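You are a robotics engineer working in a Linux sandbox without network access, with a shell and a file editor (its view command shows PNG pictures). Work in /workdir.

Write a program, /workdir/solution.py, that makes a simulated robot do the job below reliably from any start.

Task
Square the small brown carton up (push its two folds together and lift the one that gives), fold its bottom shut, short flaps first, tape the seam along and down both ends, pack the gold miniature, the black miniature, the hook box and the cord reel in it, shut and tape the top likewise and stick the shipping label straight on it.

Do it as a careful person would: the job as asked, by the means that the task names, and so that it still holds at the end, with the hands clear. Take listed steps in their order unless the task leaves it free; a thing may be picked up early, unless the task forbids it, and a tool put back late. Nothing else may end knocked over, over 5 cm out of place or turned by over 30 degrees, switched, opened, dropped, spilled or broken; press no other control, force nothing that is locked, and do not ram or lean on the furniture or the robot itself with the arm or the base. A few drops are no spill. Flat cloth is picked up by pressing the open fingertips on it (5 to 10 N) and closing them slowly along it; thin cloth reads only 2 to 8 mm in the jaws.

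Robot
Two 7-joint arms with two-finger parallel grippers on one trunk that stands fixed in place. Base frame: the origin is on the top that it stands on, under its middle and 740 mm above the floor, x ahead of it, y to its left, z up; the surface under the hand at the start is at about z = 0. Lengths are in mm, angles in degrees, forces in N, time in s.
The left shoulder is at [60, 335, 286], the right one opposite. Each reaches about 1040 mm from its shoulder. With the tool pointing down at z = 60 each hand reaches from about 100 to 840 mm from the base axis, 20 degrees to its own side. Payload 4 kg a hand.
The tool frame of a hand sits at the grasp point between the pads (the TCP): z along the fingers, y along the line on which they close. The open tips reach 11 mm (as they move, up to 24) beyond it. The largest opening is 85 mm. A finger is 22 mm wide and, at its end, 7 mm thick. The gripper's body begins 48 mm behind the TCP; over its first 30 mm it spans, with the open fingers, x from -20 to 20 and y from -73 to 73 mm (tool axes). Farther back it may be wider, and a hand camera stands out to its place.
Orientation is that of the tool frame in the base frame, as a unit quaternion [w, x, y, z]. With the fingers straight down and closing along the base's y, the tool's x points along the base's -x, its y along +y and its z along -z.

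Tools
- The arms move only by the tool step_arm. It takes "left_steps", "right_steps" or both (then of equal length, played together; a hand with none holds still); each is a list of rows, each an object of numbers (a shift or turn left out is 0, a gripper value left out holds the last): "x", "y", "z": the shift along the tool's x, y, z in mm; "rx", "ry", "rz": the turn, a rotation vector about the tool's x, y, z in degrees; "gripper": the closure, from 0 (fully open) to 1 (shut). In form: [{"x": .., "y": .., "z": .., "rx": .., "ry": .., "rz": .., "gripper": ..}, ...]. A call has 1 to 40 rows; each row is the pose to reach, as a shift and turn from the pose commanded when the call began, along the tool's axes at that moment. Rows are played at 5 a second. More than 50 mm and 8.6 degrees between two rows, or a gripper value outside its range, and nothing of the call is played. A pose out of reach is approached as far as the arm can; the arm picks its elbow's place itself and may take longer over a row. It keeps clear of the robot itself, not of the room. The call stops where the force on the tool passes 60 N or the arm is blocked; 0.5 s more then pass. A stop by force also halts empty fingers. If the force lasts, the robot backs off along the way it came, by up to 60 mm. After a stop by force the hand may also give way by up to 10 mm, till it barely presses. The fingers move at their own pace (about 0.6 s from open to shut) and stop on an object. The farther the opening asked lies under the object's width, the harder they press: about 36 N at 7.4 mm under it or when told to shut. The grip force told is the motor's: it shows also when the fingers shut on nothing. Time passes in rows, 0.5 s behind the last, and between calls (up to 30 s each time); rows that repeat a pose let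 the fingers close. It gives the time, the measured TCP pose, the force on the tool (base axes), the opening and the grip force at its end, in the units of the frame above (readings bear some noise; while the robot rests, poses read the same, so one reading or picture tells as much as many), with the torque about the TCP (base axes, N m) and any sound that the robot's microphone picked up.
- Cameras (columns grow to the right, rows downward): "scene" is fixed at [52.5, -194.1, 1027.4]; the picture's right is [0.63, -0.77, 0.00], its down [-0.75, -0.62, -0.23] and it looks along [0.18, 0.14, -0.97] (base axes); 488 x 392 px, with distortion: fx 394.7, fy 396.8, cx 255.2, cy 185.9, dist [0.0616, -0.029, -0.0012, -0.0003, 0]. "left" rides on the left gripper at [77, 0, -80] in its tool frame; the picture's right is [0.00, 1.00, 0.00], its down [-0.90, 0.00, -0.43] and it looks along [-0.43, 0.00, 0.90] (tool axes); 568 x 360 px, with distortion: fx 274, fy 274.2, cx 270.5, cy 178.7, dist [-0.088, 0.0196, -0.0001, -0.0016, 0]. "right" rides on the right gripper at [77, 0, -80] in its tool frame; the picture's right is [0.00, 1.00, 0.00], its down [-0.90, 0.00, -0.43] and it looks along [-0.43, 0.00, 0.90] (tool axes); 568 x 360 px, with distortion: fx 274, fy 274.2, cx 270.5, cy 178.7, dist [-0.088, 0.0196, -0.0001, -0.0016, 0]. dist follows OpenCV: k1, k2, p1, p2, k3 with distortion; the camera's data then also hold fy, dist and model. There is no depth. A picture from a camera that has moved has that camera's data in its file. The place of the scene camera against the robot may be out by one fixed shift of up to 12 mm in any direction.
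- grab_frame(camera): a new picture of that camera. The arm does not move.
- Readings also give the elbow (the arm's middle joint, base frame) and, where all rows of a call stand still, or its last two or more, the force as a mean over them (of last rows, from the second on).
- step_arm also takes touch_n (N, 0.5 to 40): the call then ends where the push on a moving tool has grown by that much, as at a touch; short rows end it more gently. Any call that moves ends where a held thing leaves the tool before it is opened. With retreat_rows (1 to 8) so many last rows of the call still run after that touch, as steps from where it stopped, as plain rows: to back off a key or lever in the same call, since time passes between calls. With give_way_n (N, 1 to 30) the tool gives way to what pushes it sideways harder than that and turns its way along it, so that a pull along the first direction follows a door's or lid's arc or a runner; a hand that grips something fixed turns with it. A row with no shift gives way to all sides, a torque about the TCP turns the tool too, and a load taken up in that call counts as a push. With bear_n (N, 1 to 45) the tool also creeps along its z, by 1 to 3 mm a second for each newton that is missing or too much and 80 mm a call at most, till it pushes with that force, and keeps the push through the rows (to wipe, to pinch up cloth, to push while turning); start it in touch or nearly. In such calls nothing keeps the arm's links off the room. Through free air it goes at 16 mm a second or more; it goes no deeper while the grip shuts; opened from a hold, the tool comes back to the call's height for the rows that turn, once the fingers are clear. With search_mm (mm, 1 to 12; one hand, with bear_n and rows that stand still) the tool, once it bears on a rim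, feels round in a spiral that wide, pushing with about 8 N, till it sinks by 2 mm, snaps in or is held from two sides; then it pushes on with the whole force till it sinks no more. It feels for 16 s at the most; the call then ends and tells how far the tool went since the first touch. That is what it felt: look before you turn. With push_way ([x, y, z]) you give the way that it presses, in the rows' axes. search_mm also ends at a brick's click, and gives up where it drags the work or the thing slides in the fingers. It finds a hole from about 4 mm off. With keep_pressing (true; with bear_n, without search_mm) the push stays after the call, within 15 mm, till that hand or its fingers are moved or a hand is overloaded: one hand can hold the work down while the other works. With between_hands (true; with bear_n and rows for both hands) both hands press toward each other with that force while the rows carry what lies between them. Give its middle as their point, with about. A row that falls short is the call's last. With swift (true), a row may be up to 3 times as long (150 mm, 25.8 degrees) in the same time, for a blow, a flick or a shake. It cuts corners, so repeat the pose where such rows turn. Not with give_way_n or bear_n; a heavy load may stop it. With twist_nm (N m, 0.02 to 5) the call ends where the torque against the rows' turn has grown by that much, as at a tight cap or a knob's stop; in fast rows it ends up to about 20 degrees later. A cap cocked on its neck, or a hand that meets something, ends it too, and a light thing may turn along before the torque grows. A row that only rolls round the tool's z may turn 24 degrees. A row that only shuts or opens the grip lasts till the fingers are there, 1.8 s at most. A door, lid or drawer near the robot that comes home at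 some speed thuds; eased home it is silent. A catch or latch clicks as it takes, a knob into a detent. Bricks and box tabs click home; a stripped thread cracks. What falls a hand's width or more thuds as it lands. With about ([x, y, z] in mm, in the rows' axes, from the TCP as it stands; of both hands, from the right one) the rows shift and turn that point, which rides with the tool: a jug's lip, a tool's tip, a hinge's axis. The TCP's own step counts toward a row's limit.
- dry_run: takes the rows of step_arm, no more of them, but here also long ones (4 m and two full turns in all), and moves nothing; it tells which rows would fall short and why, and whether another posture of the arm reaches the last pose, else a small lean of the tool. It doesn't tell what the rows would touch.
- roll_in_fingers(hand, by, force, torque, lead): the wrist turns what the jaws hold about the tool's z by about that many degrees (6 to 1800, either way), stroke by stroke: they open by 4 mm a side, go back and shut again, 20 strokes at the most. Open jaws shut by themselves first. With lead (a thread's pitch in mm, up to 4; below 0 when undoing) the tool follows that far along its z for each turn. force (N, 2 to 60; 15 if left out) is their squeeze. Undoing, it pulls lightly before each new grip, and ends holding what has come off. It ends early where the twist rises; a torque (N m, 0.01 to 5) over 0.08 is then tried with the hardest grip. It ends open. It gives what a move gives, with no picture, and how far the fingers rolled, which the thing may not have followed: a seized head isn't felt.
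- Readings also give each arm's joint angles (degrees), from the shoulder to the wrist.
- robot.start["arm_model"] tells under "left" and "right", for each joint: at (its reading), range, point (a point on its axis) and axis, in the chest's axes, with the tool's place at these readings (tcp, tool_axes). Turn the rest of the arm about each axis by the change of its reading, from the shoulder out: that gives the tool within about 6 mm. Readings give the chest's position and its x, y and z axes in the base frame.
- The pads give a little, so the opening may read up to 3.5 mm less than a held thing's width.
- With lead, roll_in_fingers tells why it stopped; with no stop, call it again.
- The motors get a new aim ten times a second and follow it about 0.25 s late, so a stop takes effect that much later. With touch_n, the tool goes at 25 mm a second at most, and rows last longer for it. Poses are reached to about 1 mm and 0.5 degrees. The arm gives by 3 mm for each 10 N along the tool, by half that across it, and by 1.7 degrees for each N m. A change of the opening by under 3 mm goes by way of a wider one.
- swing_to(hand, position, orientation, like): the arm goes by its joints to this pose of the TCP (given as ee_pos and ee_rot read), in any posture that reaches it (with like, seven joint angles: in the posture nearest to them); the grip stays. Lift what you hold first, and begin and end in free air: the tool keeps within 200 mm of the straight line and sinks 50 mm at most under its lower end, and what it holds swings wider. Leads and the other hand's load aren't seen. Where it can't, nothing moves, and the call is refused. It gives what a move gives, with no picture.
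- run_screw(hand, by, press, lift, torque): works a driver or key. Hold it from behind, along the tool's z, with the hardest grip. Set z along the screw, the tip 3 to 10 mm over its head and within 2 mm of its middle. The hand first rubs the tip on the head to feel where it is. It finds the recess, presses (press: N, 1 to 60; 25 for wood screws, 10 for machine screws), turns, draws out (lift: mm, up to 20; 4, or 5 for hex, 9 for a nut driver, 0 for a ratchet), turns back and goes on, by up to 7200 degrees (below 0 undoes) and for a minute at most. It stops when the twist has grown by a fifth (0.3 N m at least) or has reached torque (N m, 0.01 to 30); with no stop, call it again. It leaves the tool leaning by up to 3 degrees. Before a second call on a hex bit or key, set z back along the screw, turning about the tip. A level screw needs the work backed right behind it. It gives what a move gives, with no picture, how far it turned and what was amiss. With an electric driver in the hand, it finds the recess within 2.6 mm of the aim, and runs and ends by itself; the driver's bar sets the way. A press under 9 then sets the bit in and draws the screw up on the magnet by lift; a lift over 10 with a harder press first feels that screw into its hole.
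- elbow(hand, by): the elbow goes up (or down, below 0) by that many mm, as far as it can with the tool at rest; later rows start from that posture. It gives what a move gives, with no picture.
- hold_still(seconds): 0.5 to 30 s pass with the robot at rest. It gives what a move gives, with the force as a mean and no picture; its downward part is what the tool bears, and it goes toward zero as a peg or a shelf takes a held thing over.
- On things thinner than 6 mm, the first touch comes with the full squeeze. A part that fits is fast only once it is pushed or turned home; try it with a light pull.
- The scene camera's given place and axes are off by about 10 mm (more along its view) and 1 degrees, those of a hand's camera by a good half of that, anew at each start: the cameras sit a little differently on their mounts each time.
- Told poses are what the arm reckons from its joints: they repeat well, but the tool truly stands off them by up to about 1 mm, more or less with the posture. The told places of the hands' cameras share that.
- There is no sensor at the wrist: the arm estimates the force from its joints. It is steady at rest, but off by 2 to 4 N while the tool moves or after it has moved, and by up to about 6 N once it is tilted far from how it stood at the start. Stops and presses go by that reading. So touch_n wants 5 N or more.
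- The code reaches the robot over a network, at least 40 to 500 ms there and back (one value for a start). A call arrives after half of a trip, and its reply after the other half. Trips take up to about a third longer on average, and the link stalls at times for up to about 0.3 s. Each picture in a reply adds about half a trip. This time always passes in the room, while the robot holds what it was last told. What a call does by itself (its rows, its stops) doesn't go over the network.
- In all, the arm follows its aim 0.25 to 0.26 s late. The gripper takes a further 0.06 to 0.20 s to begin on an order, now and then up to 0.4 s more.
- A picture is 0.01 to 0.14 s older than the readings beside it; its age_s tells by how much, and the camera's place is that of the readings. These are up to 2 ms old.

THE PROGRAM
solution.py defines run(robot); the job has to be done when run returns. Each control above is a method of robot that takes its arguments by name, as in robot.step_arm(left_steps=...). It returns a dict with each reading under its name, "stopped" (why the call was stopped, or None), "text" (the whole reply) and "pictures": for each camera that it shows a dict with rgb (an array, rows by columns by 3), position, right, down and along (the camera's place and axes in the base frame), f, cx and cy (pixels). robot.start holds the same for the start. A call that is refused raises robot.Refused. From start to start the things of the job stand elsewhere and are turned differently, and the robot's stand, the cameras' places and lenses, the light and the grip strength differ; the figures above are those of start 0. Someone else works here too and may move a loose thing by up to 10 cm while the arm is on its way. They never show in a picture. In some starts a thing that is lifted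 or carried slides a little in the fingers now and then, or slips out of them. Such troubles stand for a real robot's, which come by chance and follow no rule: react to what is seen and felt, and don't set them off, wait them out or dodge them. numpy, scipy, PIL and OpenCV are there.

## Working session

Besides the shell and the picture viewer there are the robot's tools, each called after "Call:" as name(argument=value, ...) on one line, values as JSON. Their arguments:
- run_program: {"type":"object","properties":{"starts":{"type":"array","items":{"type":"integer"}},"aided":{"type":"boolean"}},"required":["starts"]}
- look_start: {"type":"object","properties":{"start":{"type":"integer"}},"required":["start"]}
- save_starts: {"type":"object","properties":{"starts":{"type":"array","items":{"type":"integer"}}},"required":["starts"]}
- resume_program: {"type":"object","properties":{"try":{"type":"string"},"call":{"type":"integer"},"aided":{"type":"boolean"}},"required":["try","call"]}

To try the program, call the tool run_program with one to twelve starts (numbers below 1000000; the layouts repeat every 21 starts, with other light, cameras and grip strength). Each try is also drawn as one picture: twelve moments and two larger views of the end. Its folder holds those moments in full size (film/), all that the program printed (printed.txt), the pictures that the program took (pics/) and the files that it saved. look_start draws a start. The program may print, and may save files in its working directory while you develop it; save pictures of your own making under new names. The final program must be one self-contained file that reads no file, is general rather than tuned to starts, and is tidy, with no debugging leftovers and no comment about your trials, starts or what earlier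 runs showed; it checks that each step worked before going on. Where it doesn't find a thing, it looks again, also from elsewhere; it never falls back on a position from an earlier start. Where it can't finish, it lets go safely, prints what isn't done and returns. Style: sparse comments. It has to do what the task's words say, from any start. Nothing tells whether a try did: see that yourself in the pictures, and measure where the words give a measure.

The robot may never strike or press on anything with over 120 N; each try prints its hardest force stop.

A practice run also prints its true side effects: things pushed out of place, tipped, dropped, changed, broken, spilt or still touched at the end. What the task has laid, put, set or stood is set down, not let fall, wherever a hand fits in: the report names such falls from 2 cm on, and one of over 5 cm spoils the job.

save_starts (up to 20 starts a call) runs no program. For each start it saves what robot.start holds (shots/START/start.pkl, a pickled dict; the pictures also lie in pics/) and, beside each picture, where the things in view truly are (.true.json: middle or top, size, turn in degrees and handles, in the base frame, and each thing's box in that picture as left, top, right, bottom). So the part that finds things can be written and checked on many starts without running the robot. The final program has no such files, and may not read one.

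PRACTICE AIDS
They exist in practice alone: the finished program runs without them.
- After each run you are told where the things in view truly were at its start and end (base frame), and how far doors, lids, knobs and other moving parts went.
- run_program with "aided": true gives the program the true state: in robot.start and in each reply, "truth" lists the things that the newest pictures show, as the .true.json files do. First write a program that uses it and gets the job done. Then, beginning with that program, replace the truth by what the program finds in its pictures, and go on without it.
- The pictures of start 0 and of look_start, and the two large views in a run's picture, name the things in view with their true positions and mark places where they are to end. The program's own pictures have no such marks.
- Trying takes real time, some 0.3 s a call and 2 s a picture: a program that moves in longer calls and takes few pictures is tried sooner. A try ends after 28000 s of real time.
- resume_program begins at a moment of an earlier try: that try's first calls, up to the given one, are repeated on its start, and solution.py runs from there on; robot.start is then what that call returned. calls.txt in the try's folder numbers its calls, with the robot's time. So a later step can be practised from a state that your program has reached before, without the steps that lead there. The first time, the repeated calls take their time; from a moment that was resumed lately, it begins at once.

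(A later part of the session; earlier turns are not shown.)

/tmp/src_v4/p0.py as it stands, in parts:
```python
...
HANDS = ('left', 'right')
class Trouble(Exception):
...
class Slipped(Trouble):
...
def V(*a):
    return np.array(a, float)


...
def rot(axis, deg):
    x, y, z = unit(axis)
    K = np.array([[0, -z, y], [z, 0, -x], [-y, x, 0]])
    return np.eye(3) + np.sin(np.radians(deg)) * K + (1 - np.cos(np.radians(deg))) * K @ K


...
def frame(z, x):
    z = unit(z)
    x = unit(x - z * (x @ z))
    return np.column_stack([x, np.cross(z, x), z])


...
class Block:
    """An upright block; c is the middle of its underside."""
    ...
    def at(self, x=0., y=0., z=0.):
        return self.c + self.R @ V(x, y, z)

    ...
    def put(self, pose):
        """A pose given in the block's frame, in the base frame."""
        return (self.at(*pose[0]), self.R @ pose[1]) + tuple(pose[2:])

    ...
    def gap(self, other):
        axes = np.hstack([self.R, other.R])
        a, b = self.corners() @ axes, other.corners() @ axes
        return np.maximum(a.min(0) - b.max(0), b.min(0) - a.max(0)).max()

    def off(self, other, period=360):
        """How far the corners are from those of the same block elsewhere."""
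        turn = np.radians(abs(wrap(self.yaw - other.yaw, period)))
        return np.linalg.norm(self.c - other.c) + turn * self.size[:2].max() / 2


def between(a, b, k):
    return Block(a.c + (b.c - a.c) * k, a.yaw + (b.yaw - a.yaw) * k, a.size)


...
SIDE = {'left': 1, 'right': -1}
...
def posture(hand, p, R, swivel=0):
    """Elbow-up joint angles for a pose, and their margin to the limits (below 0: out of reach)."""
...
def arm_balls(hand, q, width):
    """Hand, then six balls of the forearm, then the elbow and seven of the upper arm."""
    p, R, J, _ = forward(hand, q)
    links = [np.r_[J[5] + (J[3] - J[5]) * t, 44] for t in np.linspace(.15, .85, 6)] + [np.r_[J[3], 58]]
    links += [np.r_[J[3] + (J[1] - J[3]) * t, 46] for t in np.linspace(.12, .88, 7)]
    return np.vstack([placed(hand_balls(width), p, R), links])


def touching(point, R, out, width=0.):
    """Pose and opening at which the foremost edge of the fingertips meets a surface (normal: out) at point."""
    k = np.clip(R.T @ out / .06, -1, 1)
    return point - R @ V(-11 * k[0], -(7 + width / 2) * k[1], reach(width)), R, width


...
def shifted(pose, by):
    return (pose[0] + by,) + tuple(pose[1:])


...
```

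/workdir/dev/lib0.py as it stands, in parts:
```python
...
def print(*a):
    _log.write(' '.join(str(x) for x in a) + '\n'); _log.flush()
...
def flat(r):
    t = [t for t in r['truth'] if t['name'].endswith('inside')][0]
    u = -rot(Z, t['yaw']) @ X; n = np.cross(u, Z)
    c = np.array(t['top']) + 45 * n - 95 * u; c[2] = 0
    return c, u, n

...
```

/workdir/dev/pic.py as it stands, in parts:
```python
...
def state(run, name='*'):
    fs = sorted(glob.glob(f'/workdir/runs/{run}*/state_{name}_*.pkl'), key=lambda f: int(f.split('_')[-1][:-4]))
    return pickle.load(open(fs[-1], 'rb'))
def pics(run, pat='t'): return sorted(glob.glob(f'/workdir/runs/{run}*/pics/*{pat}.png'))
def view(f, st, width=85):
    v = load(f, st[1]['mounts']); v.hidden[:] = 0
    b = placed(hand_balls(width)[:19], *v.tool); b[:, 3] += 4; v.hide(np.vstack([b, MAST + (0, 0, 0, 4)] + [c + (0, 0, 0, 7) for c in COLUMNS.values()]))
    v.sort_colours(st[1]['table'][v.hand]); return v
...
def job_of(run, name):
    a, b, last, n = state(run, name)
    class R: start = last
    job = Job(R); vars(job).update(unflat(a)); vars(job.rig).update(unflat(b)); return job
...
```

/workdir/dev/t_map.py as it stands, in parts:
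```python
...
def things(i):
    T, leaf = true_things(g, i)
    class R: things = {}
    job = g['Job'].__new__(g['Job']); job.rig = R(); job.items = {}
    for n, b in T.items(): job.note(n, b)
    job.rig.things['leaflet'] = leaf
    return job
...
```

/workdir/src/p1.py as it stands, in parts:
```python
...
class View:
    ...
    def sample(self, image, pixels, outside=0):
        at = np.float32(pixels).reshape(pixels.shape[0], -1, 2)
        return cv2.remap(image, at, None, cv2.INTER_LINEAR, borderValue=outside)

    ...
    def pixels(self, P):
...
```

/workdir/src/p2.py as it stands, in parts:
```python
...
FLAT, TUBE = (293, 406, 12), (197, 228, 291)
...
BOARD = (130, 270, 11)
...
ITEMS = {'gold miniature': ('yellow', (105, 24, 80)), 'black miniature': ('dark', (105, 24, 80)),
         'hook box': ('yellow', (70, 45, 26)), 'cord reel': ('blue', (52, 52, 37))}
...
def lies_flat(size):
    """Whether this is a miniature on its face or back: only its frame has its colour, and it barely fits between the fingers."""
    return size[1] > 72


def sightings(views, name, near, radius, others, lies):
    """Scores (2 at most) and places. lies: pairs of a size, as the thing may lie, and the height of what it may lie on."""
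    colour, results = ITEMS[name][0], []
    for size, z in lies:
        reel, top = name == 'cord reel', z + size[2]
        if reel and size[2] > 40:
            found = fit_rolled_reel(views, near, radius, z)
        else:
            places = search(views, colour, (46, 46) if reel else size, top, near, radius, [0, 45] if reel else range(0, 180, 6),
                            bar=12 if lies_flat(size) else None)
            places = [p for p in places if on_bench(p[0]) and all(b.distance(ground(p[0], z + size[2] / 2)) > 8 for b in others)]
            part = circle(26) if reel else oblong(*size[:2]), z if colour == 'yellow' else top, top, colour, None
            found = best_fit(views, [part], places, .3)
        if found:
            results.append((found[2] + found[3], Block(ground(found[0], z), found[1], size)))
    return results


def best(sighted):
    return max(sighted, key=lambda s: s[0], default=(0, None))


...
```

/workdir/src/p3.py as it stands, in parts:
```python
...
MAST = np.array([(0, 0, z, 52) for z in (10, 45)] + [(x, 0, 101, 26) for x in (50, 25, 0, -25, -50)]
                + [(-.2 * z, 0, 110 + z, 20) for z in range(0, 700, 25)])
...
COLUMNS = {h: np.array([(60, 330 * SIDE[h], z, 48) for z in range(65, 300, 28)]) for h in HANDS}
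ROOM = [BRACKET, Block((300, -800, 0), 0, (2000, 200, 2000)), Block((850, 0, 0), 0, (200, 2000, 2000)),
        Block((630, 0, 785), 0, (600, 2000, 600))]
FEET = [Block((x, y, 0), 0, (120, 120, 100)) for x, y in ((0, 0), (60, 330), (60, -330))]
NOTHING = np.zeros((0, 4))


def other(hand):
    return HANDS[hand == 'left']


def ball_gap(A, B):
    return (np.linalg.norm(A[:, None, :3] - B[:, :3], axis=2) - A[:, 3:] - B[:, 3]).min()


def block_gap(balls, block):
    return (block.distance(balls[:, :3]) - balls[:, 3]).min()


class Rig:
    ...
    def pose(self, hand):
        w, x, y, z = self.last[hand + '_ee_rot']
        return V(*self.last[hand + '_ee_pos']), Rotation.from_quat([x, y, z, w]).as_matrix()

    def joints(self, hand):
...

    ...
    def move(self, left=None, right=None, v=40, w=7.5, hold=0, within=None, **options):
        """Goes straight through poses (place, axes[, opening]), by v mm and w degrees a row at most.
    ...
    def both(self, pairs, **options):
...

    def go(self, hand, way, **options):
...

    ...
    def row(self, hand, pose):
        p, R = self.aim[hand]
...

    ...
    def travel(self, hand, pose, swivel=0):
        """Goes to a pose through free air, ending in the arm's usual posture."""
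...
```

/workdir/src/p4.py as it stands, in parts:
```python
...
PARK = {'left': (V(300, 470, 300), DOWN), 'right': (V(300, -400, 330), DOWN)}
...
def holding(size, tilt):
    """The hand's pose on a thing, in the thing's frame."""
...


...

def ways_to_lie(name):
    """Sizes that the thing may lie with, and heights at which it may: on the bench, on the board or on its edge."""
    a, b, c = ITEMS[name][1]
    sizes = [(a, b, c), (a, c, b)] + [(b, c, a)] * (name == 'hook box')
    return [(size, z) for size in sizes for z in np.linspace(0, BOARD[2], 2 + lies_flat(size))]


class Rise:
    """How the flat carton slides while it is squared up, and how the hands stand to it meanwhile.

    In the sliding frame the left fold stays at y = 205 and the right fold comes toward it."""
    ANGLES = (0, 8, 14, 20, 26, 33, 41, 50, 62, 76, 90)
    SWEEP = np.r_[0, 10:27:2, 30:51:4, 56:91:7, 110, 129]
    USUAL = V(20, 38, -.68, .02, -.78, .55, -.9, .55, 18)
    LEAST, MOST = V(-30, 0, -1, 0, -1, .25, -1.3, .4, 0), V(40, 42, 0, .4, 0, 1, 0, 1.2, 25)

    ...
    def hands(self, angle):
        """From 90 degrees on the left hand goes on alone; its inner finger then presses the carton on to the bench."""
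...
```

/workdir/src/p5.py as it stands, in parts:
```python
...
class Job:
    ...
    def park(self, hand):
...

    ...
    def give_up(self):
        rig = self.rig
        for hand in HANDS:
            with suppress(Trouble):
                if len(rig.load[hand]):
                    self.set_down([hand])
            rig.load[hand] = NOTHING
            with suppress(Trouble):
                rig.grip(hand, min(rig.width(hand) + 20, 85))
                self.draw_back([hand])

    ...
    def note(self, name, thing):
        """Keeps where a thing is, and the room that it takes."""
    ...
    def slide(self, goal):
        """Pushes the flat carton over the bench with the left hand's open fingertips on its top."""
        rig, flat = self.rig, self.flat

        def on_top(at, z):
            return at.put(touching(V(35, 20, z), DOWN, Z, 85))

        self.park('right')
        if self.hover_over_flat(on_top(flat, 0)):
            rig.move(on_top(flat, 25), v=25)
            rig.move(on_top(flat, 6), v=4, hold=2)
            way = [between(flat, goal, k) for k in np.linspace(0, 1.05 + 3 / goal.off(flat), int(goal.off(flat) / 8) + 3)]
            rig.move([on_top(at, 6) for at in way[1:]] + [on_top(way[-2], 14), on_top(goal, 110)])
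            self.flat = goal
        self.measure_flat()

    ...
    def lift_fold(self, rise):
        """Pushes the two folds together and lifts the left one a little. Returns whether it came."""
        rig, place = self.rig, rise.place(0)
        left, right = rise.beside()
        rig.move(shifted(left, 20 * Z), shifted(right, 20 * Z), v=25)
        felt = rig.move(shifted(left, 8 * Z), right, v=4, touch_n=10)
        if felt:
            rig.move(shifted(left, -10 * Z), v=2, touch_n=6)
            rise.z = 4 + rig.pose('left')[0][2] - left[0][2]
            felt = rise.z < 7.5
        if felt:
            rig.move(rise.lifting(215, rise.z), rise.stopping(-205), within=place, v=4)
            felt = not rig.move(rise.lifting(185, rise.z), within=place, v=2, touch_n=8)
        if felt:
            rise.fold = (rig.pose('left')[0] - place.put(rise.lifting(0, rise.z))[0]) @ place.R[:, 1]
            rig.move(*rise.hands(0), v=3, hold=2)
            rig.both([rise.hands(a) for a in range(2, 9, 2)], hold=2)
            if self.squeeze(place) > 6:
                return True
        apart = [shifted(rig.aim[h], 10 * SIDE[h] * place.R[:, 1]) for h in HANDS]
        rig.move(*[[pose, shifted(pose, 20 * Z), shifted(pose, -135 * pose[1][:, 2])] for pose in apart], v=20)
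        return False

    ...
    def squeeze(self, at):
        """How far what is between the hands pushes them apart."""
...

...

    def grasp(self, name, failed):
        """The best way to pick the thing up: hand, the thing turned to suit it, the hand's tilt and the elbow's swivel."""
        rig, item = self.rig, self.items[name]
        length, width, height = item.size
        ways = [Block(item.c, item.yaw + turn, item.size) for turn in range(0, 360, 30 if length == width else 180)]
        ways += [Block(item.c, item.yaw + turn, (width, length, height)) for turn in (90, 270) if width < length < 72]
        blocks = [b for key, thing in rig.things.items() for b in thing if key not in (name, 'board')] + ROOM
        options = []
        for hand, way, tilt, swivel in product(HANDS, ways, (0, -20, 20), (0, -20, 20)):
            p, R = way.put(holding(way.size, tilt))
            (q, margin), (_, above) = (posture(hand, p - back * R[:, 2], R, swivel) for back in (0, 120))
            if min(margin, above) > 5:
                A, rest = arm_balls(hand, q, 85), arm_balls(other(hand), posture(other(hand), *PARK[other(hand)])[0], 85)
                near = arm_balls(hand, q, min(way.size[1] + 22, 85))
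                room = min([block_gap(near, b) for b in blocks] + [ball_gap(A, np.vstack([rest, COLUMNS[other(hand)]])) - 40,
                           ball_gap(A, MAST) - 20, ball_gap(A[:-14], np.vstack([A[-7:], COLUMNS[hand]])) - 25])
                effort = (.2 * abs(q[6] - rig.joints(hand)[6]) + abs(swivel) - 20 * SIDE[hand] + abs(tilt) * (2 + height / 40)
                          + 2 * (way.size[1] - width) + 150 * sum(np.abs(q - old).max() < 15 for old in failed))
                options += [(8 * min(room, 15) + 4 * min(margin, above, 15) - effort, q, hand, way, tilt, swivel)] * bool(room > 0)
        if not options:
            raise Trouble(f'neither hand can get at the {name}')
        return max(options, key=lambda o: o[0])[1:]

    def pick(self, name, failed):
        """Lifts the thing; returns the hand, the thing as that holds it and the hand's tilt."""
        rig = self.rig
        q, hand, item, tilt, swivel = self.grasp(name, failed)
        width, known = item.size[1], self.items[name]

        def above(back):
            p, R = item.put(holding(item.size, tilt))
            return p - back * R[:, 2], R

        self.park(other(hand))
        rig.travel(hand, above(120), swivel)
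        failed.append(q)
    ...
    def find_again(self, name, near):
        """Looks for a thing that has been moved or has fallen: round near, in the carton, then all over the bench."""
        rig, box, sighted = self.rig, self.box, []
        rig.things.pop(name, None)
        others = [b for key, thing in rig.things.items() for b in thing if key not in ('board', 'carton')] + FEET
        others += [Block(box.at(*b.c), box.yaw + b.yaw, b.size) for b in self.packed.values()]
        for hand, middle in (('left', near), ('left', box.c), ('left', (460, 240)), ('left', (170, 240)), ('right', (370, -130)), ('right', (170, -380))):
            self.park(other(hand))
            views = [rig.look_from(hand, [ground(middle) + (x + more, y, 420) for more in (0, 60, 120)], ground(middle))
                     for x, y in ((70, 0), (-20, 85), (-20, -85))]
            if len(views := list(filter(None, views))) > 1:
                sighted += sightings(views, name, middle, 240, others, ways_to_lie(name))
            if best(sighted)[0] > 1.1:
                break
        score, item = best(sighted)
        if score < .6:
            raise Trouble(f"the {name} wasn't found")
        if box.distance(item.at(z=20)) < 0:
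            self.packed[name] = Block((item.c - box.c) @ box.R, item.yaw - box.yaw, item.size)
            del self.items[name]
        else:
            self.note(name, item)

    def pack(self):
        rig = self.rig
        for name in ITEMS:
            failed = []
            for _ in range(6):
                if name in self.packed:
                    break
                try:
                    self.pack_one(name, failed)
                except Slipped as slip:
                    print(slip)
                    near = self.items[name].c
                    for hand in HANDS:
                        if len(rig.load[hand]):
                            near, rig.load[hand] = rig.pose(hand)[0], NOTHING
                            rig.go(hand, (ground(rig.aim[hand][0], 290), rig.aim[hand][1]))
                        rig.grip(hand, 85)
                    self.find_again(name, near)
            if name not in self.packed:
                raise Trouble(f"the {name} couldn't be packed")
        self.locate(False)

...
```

```bash
cd /workdir; sed -n '/== 1/,$p' runs/070_start108/log.txt | grep "plan_rise\|note\|slide:12[56][19]\|slide:1259\|^T\|find_flat" | cut -c1-150 | head -24; for r in 066_start45; do sed -n '/== 1/,/== 2/p' runs/$r/log.txt | grep "plan_rise\|note"; done; grep "note\|calibrate" runs/070_start108/log.txt | head -9;  grep "note" runs/066_start45/log.txt | head -8
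```

```text
= plan_rise [109.9 -200.6 -5.6] [190.7 -161.1 -18.2] 5.5
= find_flat [111.6 -170.5 0.] -31.7 [293. 406. 12.] q [0.42]
36 106s slide:1259 l [153 -175 22] d [-0.6 -1.4 5.1] F [-1 2 10] w 86.1
37 111s slide:1261 l [147 -184 122] d [0.2 0.6 0.6] F [0 0 -1] w 85.3
T W=2 body[156,-91,2]/-119/0 in[117,-70,99]/-119
T W=2 in[117,-70,99]/-119
= find_flat [110.1 -175.4 0.] -28.5 [293. 406. 12.] q [0.62]
note carton [110.1 -175.4 0.] -28.5 [293. 406. 12.]
T W=2 body[156,-91,2]/-119/0 in[117,-70,99]/-119
= find_flat [110.7 -177. 0.] -28.7 [293. 406. 12.] q [0.5]
48 127s slide:1259 l [150 -176 22] d [-0.6 -1.4 4.8] F [-2 2 8] w 86.1
49 131s slide:1261 l [146 -184 121] d [-0.6 0.5 0.3] F [0 -1 -1] w 85.3
T W=2 body[150,-93,2]/-117/0 in[110,-73,99]/-117
T W=2 in[110,-73,99]/-117
= find_flat [106.4 -178.8 0.] -26.6 [293. 406. 12.] q [0.65]
note carton [106.4 -178.8 0.] -26.6 [293. 406. 12.]
T W=2 body[150,-93,2]/-117/0 in[110,-73,99]/-117
= find_flat [105.1 -177.6 0.] -27.8 [293. 406. 12.] q [0.51]
60 147s slide:1259 l [146 -178 22] d [-0.6 -1.7 5.3] F [-2 1 9] w 86.1
61 151s slide:1261 l [146 -184 122] d [-0.2 0.3 0.5] F [0 -1 -1] w 85.3
T W=2 body[147,-93,2]/-115/0 in[106,-74,99]/-115
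T W=2 in[106,-74,99]/-115
= find_flat [105.6 -179.8 0.] -25.0 [293. 406. 12.] q [0.62]
note carton [105.6 -179.8 0.] -25.0 [293. 406. 12.]
= plan_rise [151.5 -184.4 -17.4] [181.8 -167.2 -27.4] 3.9
note carton [144.3 -181. 0.] -23.1 [293. 406. 12.]
note carton [145.3 -181.4 0.] -22.4 [293. 406. 12.]
= plan_rise [145.3 -181.4 -22.4] [182.2 -166.9 -27.6] 4.6
note carton [230.4 -74.9 0.] 62.4 [197. 228. 291.]
= calibrate 429
note carton [113.5 -172.9 0.] -31.0 [293. 406. 12.]
note label [325. -328.9 75.] 1.6 [114. 91. 1.]
note tape gun [148. -528.1 0.] -5.1 [307. 125. 58.]
note cord reel [229.4 235.7 11.] 0.0 [52. 52. 37.]
note gold miniature [229.9 99.8 11.] 0.9 [105. 24. 80.]
note hook box [228.4 315.6 11.] 0.8 [70. 45. 26.]
note black miniature [230. 165.9 11.] 0.5 [105. 24. 80.]
note board [228.4 211.8 0.] 0.3 [130. 270. 11.]
note carton [113.3 -170.4 0.] -31.1 [293. 406. 12.]
note label [323.5 -328.2 75.] 1.5 [114. 91. 1.]
note tape gun [146. -527.6 0.] -5.3 [307. 125. 58.]
note cord reel [231.4 236.6 11.] 45.0 [52. 52. 37.]
note gold miniature [231.9 101.3 11.] 0.6 [105. 24. 80.]
note hook box [230. 316.1 11.] 0.4 [70. 45. 26.]
note black miniature [231.6 166.9 11.] 0.1 [105. 24. 80.]
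note board [230.4 212.5 0.] 0.5 [130. 270. 11.]
```

```bash
cd /workdir; for r in $(grep -l "held thing left" runs/0[56]*/log.txt); do grep -B3 "STOP.*held thing left" $r | grep -v "^T\|^--" | awk -v r=$r '/STOP/{ if (prev ~ /pick|pack|gun|tape|park/) print r "\n  " substr(prev,1,110) "\n  " substr($0,1,230)} {prev=$0}'; done | head -30; sed -n '262,275p' runs/068_start95/calls.txt | tr '\n' ';'
```

```text
runs/066_start45/log.txt
  135 391s use_gun:1492 r [93 -539 189] d [0.7 0.4 0.4] F [-3 0 -1] w 0.0
  136 STOP stopped (right hand): the held thing left the tool; the commanded pose is now the measured one ('l', [238.6, -150.5, 217.6], [-2.2, -1.5, 4.8]) ('r', [93.1, -539.0, 188.7], [-2.4, 0.0, -1.1])
262 717.3 s step_arm;263 719.0 s step_arm;264 721.4 s swing_to;265 723.6 s swing_to;266 724.4 s step_arm;267 726.1 s step_arm;268 727.5 s step_arm;269 732.5 s swing_to;270 732.6 s grab_frame;271 735.1 s swing_to;272 735.3 s grab_frame;273 739.3 s swing_to;274 739.4 s grab_frame;275 741.8 s swing_to;
```

```bash
cd /workdir; for r in runs/066_start* runs/070_start*; do s=${r##*start}; n=$(grep -c "slide:.*F \[-\?[0-9]* -\?[0-9]* \([5-9]\|1[0-9]\)\]" $r/log.txt); if [ "$n" != 0 ]; then echo "L$((s%21)) s$s: $( (grep -m1 'note carton' $r/log.txt; sed -n '/== 1/,/lift_fold/p' $r/log.txt | grep 'plan_rise\|note carton') | sed 's/ 0\.\] /,/; s/\[293.*//; s/note carton/c/; s/= plan_rise/P/; s/\] \[[^]]*\]/]/; s/\.[0-9]*//g; s/  */ /g' | tr '\n' ' ')"; else echo -n "[L$((s%21)) $(grep plan_rise $r/log.txt | tail -1 | awk '{print $NF}')] "; fi; done
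```

```text
L0 s42: c [119 -199,-8  P [163 -124 -17] 9 c [152 -144,-9  c [158 -133,-12  c [160 -127,-12  P [160 -127 -12] 4 
L1 s43: c [147 -158,-9  P [161 -141 -11] 14 c [158 -146,-8  P [158 -146 -8] 14 
L3 s45: c [113 -170,-31  P [151 -184 -17] 3 c [144 -181,-23  c [145 -181,-22  P [145 -181 -22] 4 
L4 s46: c [151 -196,-3  P [145 -148 -8] 8 c [145 -157,-5  P [145 -157 -5] 7 
L7 s49: c [151 -211,-10  P [163 -158 -11] 14 c [161 -167,-9  P [161 -167 -9] 14 
L9 s51: c [114 -167,-0  P [156 -152 -10] 14 c [154 -155,-8  P [154 -155 -8] 14 
L10 s52: c [115 -225,-4  P [145 -189 -12] 14 c [144 -196,-8  P [144 -196 -8] 14 
L11 s53: c [144 -127,-6  P [148 -157 -8] 5 c [150 -151,-7  P [150 -151 -7] 5 
L13 s55: c [113 -165,-0  P [182 -148 -17] 15 c [183 -150,-16  P [183 -150 -16] 15 
[L14 ] L16 s58: c [114 -166,-0  P [155 -152 -10] 14 c [153 -157,-7  P [153 -157 -7] 14 
L17 s59: c [117 -190,-14  P [153 -137 -10] 14 c [150 -145,-7  P [150 -145 -7] 13 
L18 s102: c [113 -166,-0  P [185 -152 -15] 15 c [185 -154,-13  P [185 -154 -13] 12 
L19 s103: c [121 -215,-8  P [160 -169 -12] 14 c [154 -181,-8  c [157 -174,-8  P [157 -174 -8] 14 
L20 s104: c [113 -202,-6  P [145 -149 -10] 9 c [143 -156,-6  P [143 -156 -6] 8 
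L0 s105: c [119 -198,-8  P [144 -149 -12] 10 c [139 -162,-8  c [142 -156,-8  P [142 -156 -8] 6 c [142 -156,-9  P [142 -156 -9] 7 
[L1 14.1] L2 s107: c [134 -188,-10  P [153 -123 -12] 12 c [152 -133,-9  P [152 -133 -9] 11 
L3 s108: c [113 -172,-31  P [109 -200 -5] 5 c [110 -175,-28  c [106 -178,-26  c [105 -179,-25  P [105 -179 -25] -7 
L4 s109: c [150 -195,-3  P [154 -157 -4] 9 c [155 -164,0  P [155 -164 0] 8 
L5 s110: c [115 -165,-0  P [207 -148 -24] 11 c [207 -150,-22  P [207 -150 -22] 8 c [207 -149,-23  P [207 -149 -23] 10 
L6 s111: c [129 -231,-11  P [148 -186 -14] 14 c [146 -194,-10  P [146 -194 -10] 13 
```

```bash
cd /workdir; python3 - <<'E'
exec(open('/workdir/dev/pic.py').read())
rows=[]
for run,c in (('070_start104',(229,-45,71)),('070_start105',(229,-44,71))):
    st=state(run,'5'); L=open(f'runs/{run}/log.txt').read().split('\n')
    i=max(k for k,l in enumerate(L) if l.startswith('DROP')); n=sum(' picture ' in l and 'scene' not in l for l in L[:i])
    fs=[x for x in pics(run) if not os.path.basename(x).startswith('000')][n:n+6]; row=[]
    for f in fs[:4]:
        v=view(f,st); p=v.pixels(V(*c)); q=p.astype(int)
        print(os.path.basename(f),q,[round(float(v.sample(np.float32(t),p[None])[0,0]),2) for t in v.tint],v.hidden[min(q[1],359),q[0]])
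        row.append(cv2.copyMakeBorder(v.rgb[...,::-1],200,200,200,200,0)[q[1]+80:q[1]+320,q[0]+80:q[0]+320])
    rows.append(np.hstack(row))
cv2.imwrite('m0.png',np.vstack(rows))
E
```

```text
320_left.png [276 176] [-0.17, 0.52] 0
322_left.png [265 166] [-0.02, 0.36] 0
325_left.png [265 187] [-0.07, 0.44] 0
327_left.png [275 218] [-0.2, 0.54] 0
355_left.png [282 174] [-0.16, 0.52] 0
357_left.png [269 162] [-0.01, 0.39] 0
359_left.png [270 183] [-0.07, 0.44] 0
361_left.png [281 214] [-0.2, 0.57] 0
```

View /workdir/m0.png

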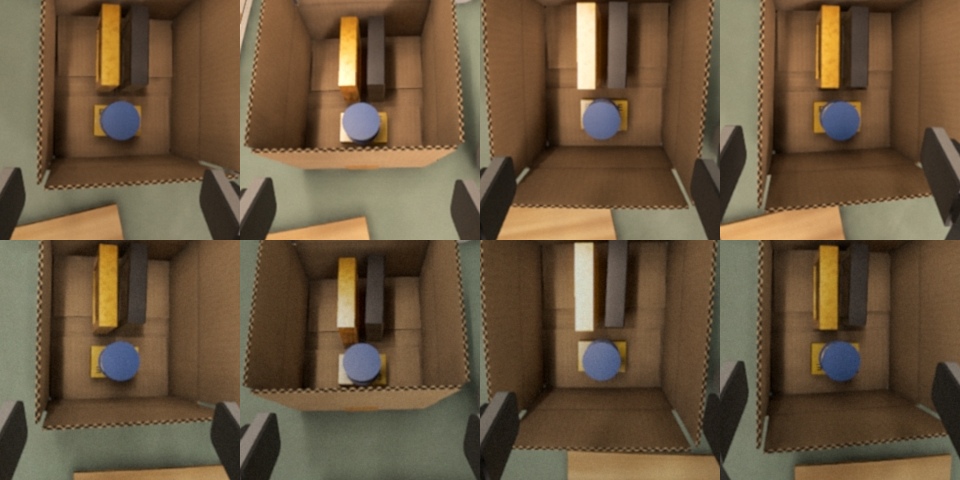

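```bash
cd /workdir; python3 - <<'E'
p='/workdir/src/p4.py'; s=open(p).read()
old=s[s.index("def ways_to_lie"):s.index("class Rise")]
new='''def ways_to_lie(name, heights):
    """Sizes that the thing may lie with, and heights at which it may: on the bench, on the board or its edge, or those given."""
    a, b, c = ITEMS[name][1]
    sizes = [(a, b, c), (a, c, b)] + [(max(b, c), min(b, c), a)] * (a != b)
    return [(size, z) for size in sizes for z in [*np.linspace(0, BOARD[2], 2 + lies_flat(size)), *heights]]


def open_places(item, blocks):
    """Places to which the thing can be dragged past the blocks, the roomiest and nearest first."""
    places = []
    for far, turn in product((50, 90, 140, 200), range(0, 360, 15)):
        goal = Block(item.at(*rot(Z, turn) @ X * far), item.yaw, item.size)
        gaps = np.array([[between(item, goal, k).gap(b) for b in blocks] for k in np.linspace(0, 1, far // 20 + 1)])
        room = min(gap for gap, b in zip(gaps[-1], blocks) if b.size[2] > 30)
        if (gaps >= np.minimum(gaps[0], 5) - 4).all() and 60 < goal.c[0] < 540 and abs(goal.c[1]) < 340:
            tipping = item.size[2] / item.size[1] * abs(np.sin(np.radians(turn)))
            places.append((min(room, 65) - far / 12 - 6 * tipping, goal))
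    return [goal for _, goal in sorted(places, key=lambda p: -p[0])]


'''
s=s.replace(old,new); open(p,'w').write(s)

p='/workdir/src/p3.py'; s=open(p).read()
s=s.replace("FEET = [Block((x, y, 0), 0, (120, 120, 100)) for x, y in ((0, 0), (60, 330), (60, -330))]\n","FEET = [Block((x, y, 0), 0, (120, 120, 100)) for x, y in ((0, 0), (60, 330), (60, -330))]\nFAR_EDGE = Block((690, 0, 0), 0, (200, 2000, 60))\n")
open(p,'w').write(s)

p='/workdir/src/p5.py'; s=open(p).read()
old=s[s.index("            way = [between(flat, goal, k) for k in np.linspace(0, 1.05"):s.index("            rig.move([on_top(at, 6) for at in way[1:]]")]
new='''            # The fingertips can turn it only while it slides, so they also rub it to and fro.
            rubs = np.ceil(max(8 * abs(goal.yaw - flat.yaw) - np.linalg.norm(goal.c - flat.c), 0) / 32)
            ks = np.linspace(0, 1, int(max(goal.off(flat) / 8 + 2, 8 * rubs)) + 1)
            way = [between(flat, goal, k * (1.05 + 3 / goal.off(flat))) for k in ks]
            way = [Block(at.c - 16 * np.sin(np.pi * rubs * k) ** 2 * X, at.yaw, FLAT) for at, k in zip(way, ks)]
'''
s=s.replace(old,new)
old=s[s.index("            rig.move(*rise.hands(0), v=3, hold=2)"):s.index("        apart = [shifted(rig.aim[h], 10")]
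new='''            with suppress(Trouble):
                rig.move(*rise.hands(0), v=3, hold=2)
                rig.both([rise.hands(a) for a in range(2, 9, 2)], hold=2)
                if self.squeeze(place) > 6:
                    return True
'''
s=s.replace(old,new)

old=s[s.index("    def grasp(self, name, failed):"):s.index("        width, known = item.size[1], self.items[name]")]
new='''    def obstacles(self, *but):
        return [b for name, thing in self.rig.things.items() for b in thing if name not in but]

    def room(self, hand, q, width, name):
        """The clearance of an arm that is at the thing, with the other one parked."""
        A, near = arm_balls(hand, q, 85), arm_balls(hand, q, width)
        rest = np.vstack([arm_balls(other(hand), posture(other(hand), *PARK[other(hand)])[0], 85), COLUMNS[other(hand)]])
        return min([block_gap(near, b) for b in self.obstacles(name, 'board') + ROOM]
                   + [ball_gap(A, rest) - 40, ball_gap(A, MAST) - 20, ball_gap(A[:-14], np.vstack([A[-7:], COLUMNS[hand]])) - 25])

    def grasp(self, name, failed):
        """The best way to pick the thing up: joint angles, hand, the thing turned to suit it, the hand's tilt and the elbow's swivel."""
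        rig, item = self.rig, self.items[name]
        length, width, height = item.size
        ways = [Block(item.c, item.yaw + turn, item.size) for turn in range(0, 360, 30 if length == width else 180)]
        ways += [Block(item.c, item.yaw + turn, (width, length, height)) for turn in (90, 270) if width < length < 72]
        options = []
        for hand, way, tilt, swivel in product(HANDS, ways, (0, -20, 20), (0, -20, 20)):
            p, R = way.put(holding(way.size, tilt))
            (q, margin), (_, above) = (posture(hand, p - back * R[:, 2], R, swivel) for back in (0, 120))
            if min(margin, above) > 5 and (room := self.room(hand, q, min(way.size[1] + 22, 85), name)) > 0:
                effort = (.2 * abs(q[6] - rig.joints(hand)[6]) + abs(swivel) - 20 * SIDE[hand] + abs(tilt) * (2 + height / 40)
                          + 2 * (way.size[1] - width) + 150 * sum(np.abs(q - old).max() < 15 for old in failed))
                options.append((8 * min(room, 15) + 4 * min(margin, above, 15) - effort, (q, hand, way, tilt, swivel)))
        return best(options)[1]

    def drag_clear(self, name):
        """Draws the thing into the open with shut fingertips on its top; one that stands on end topples."""
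        rig, item = self.rig, self.items[name]
        blocks = self.obstacles(name, *['board'] * int(item.c[2] > 3)) + FEET

        def on_top(at, R, z):
            return touching(at.at(z=at.size[2] + z), R, Z)

        for goal in open_places(item, blocks)[:10]:
            options = []
            for hand, a, b, up in product(HANDS, (0, -.4, .4), (0, -.4, .4), (X, Y, -X, -Y)):
                R = frame(V(a, b, -1), up)
                arms = [posture(hand, *on_top(between(item, goal, k), R, z)[:2]) for k, z in ((0, 130), (0, -10), (.5, -10), (1, -10))]
                if min(margin for _, margin in arms) > 5 and np.abs(arms[1][0] - arms[3][0]).max() < 90:
                    room = min(self.room(hand, q, 0, name) for q, _ in arms)
                    options += [(min(room, 20) - 8 * np.hypot(a, b), (hand, R))] * int(room > 2)
            if options:
                break
        else:
            raise Trouble(f'neither hand can get at the {name}')
        hand, R = best(options)[1]
        self.park(other(hand))
        rig.travel(hand, on_top(item, R, 130))
        rig.go(hand, on_top(item, R, 130), hold=2)
        rig.go(hand, on_top(item, R, 25), v=25)
        rig.go(hand, on_top(item, R, -16), v=4, touch_n=6)
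        z = rig.pose(hand)[0][2] - on_top(item, R, 0)[0][2] - 2.5
        rig.go(hand, [on_top(item, R, z), on_top(goal, R, z), on_top(goal, R, 25)], v=8, touch_n=25)
        rig.go(hand, shifted(rig.aim[hand], 130 * Z))
        self.note(name, goal)

    def pick(self, name, failed):
        """Lifts the thing; returns the hand, the thing as that holds it and the hand's tilt."""
        rig = self.rig
        grasp = self.items[name].size[2] < 90 and self.grasp(name, failed)
        if not grasp:
            self.drag_clear(name)
            raise Slipped(f'the {name} had to be drawn into the open')
        q, hand, item, tilt, swivel = grasp
'''
s=s.replace(old,new)
s=s.replace("""        others = [b for key, thing in rig.things.items() for b in thing if key not in ('board', 'carton')] + FEET
        others += [Block(box.at(*b.c), box.yaw + b.yaw, b.size) for b in self.packed.values()]
""","""        packed = [Block(box.at(*b.c), box.yaw + b.yaw, b.size) for b in self.packed.values()]
        others = self.obstacles('board', 'carton') + packed + FEET + [FAR_EDGE]
        lies = ways_to_lie(name, [b.c[2] + b.size[2] for b in packed if b.size[2] < 60])
""")
s=s.replace("others, ways_to_lie(name))","others, lies)").replace("if score < .6:","if score < .75:")
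s=s.replace("""            failed = []
            for _ in range(6):""","""            failed = []
            for _ in range(8):""")
open(p,'w').write(s)
E
grep -n "def best(" -B1 -A2 src/p2.py
cat > /tmp/d6.py <<'E'
exec(open('/workdir/dev/pic.py').read())
for run,name,it in (('070_start102','gold miniature',Block((220,34,0),4,(80,24,105))),('070_start103','gold miniature',Block((365.7,-13,0),90,(105,24,80))),('070_start106','black miniature',Block((369.7,-86.3,0),90.8,(105,80,24))),('070_start109','gold miniature',Block((420,22,0),73.5,(105,80,24))),('070_start104','cord reel',Block((96,97,0),-8,(52,37,52))),('070_start104','cord reel',Block((100,-60,0),-8,(52,37,52))),('070_start104','hook box',Block((220,40,0),10,(70,45,26))),('070_start104','hook box',Block((200,-245,0),10,(70,45,26)))):
    job=job_of(run,'5'); rig=job.rig
    for n in ITEMS:
        if n==name: break
        del rig.things[n]
    job.note(name,it); t=time.time(); g=job.grasp(name,[]); out=[]
    job.park=lambda h:0; rig.travel=lambda h,p:out.append((h,p[1][:,2].round(2),p[1][:,0].round())); rig.go=lambda *a,**k:0
    try: job.drag_clear(name)
    except Trouble as e: print(e)
    print(run[-3:],name,it.c,bool(g),out,job.items[name].c.round(),bool(job.grasp(name,[])),round(time.time()-t,1))
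# inside
for run in ('070_start104','070_start105','070_start102'):
    st=state(run,'5'); job=job_of(run,'5'); L=open(f'runs/{run}/log.txt').read().split('\n')
    i=max(k for k,l in enumerate(L) if l.startswith('DROP')); n=sum(' picture ' in l and 'scene' not in l for l in L[:i])
    fs=[x for x in pics(run) if not os.path.basename(x).startswith('000')][n:n+12]
    name='gold miniature' if '102' in run else 'cord reel'
    for k in (0,3,9): print(run[-3:],k,[(round(s,2),b.c.round(),round(b.yaw),b.size[2]) for s,b in sorted(sightings([view(f,st) for f in fs[k:k+3]],name,V(230,-50,0),240,[],ways_to_lie(name,[34]*('cord' in name))),key=lambda x:-x[0])[:2]])
E
python3 /tmp/d6.py
```

```text
108-
109:def best(sighted):
110-    return max(sighted, key=lambda s: s[0], default=(0, None))
111-
102 gold miniature [220.  34.   0.] False [('right', array([ 0. , -0.4, -0.9]), array([ 0.,  1., -0.]))] [352.  80.   0.] True 1.7
103 gold miniature [365.7 -13.    0. ] False [('left', array([-0.4,  0. , -0.9]), array([ 1.,  0., -0.]))] [ 402. -148.    0.] False 2.1
106 black miniature [369.7 -86.3   0. ] False [('right', array([-0.4,  0. , -0.9]), array([ 0., -1.,  0.]))] [ 406. -121.    0.] True 1.8
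109 gold miniature [420.  22.   0.] False [('right', array([ 0. , -0.4, -0.9]), array([-1.,  0.,  0.]))] [399. 110.   0.] True 1.8
104 cord reel [96. 97.  0.] True [('right', array([ 0.,  0., -1.]), array([0., 1., 0.]))] [185. 108.   0.] True 1.8
neither hand can get at the cord reel
104 cord reel [100. -60.   0.] False [] [100. -60.   0.] False 6.9
104 hook box [220.  40.   0.] True [('right', array([ 0. , -0.4, -0.9]), array([ 0.,  1., -0.]))] [146.  92.   0.] True 1.8
neither hand can get at the hook box
104 hook box [ 200. -245.    0.] False [] [ 200. -245.    0.] False 22.9
104 0 [(np.float64(1.75), array([228., -45.,  34.]), 0, np.float64(37.0)), (np.float64(1.21), array([229., -46.,  11.]), 0, np.float64(37.0))]
104 3 [(np.float64(1.7), array([228., -45.,  34.]), 0, np.float64(37.0)), (np.float64(1.19), array([228., -45.,  11.]), 0, np.float64(37.0))]
104 9 []
105 0 [(np.float64(1.77), array([228., -43.,  34.]), 0, np.float64(37.0)), (np.float64(1.21), array([228., -45.,  11.]), 0, np.float64(37.0))]
105 3 [(np.float64(1.74), array([228., -43.,  34.]), 0, np.float64(37.0)), (np.float64(1.21), array([228., -42.,  11.]), 0, np.float64(37.0))]
105 9 []
102 0 [(np.float64(0.9), array([220.,  33.,   0.]), 94, np.float64(105.0)), (np.float64(0.61), array([221.,  30.,  11.]), 93, np.float64(105.0))]
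102 3 [(np.float64(0.57), array([356., 165.,   0.]), 89, np.float64(80.0))]
102 9 [(np.float64(1.1), array([220.,  33.,   0.]), 94, np.float64(105.0)), (np.float64(0.97), array([220.,  39.,  11.]), 93, np.float64(105.0))]
```

```bash
cd /workdir; ls; wc -l src/*.py; diff -q solution.py /tmp/solution_068.py; cat dev/build.py
```

```text
a.png
b.png
c.png
dev
m0.png
m1.png
pics
runs
shots
solution.py
src
start0
  208 src/p0.py
  246 src/p1.py
  179 src/p2.py
  239 src/p3.py
  227 src/p4.py
  812 src/p5.py
 1911 total
"""build.py [final | dev [run_dir step]] [extra.py]"""
import sys, glob, base64, os
src = ''.join(open(f).read() for f in sorted(glob.glob('/workdir/src/p?.py')))
a = sys.argv[1:]
if a[0] != 'final':
    src += open('/workdir/dev/post.py').read()
    if len(a) > 2 and not a[1].endswith('.py'):
        d = glob.glob(f'/workdir/runs/{a[1]}*')[0]; f = glob.glob(f'{d}/state_{a[2]}_*.pkl')[0]
        print(os.path.basename(d), 'call', f.split('_')[-1][:-4])
        src += f"\nSTATE = {base64.b64encode(open(f, 'rb').read())!r}\nFIRST = {a[2]!r}\n"
    if a[-1].endswith('.py'): src += open(a[-1]).read()
open('/workdir/solution.py', 'w').write(src)
```

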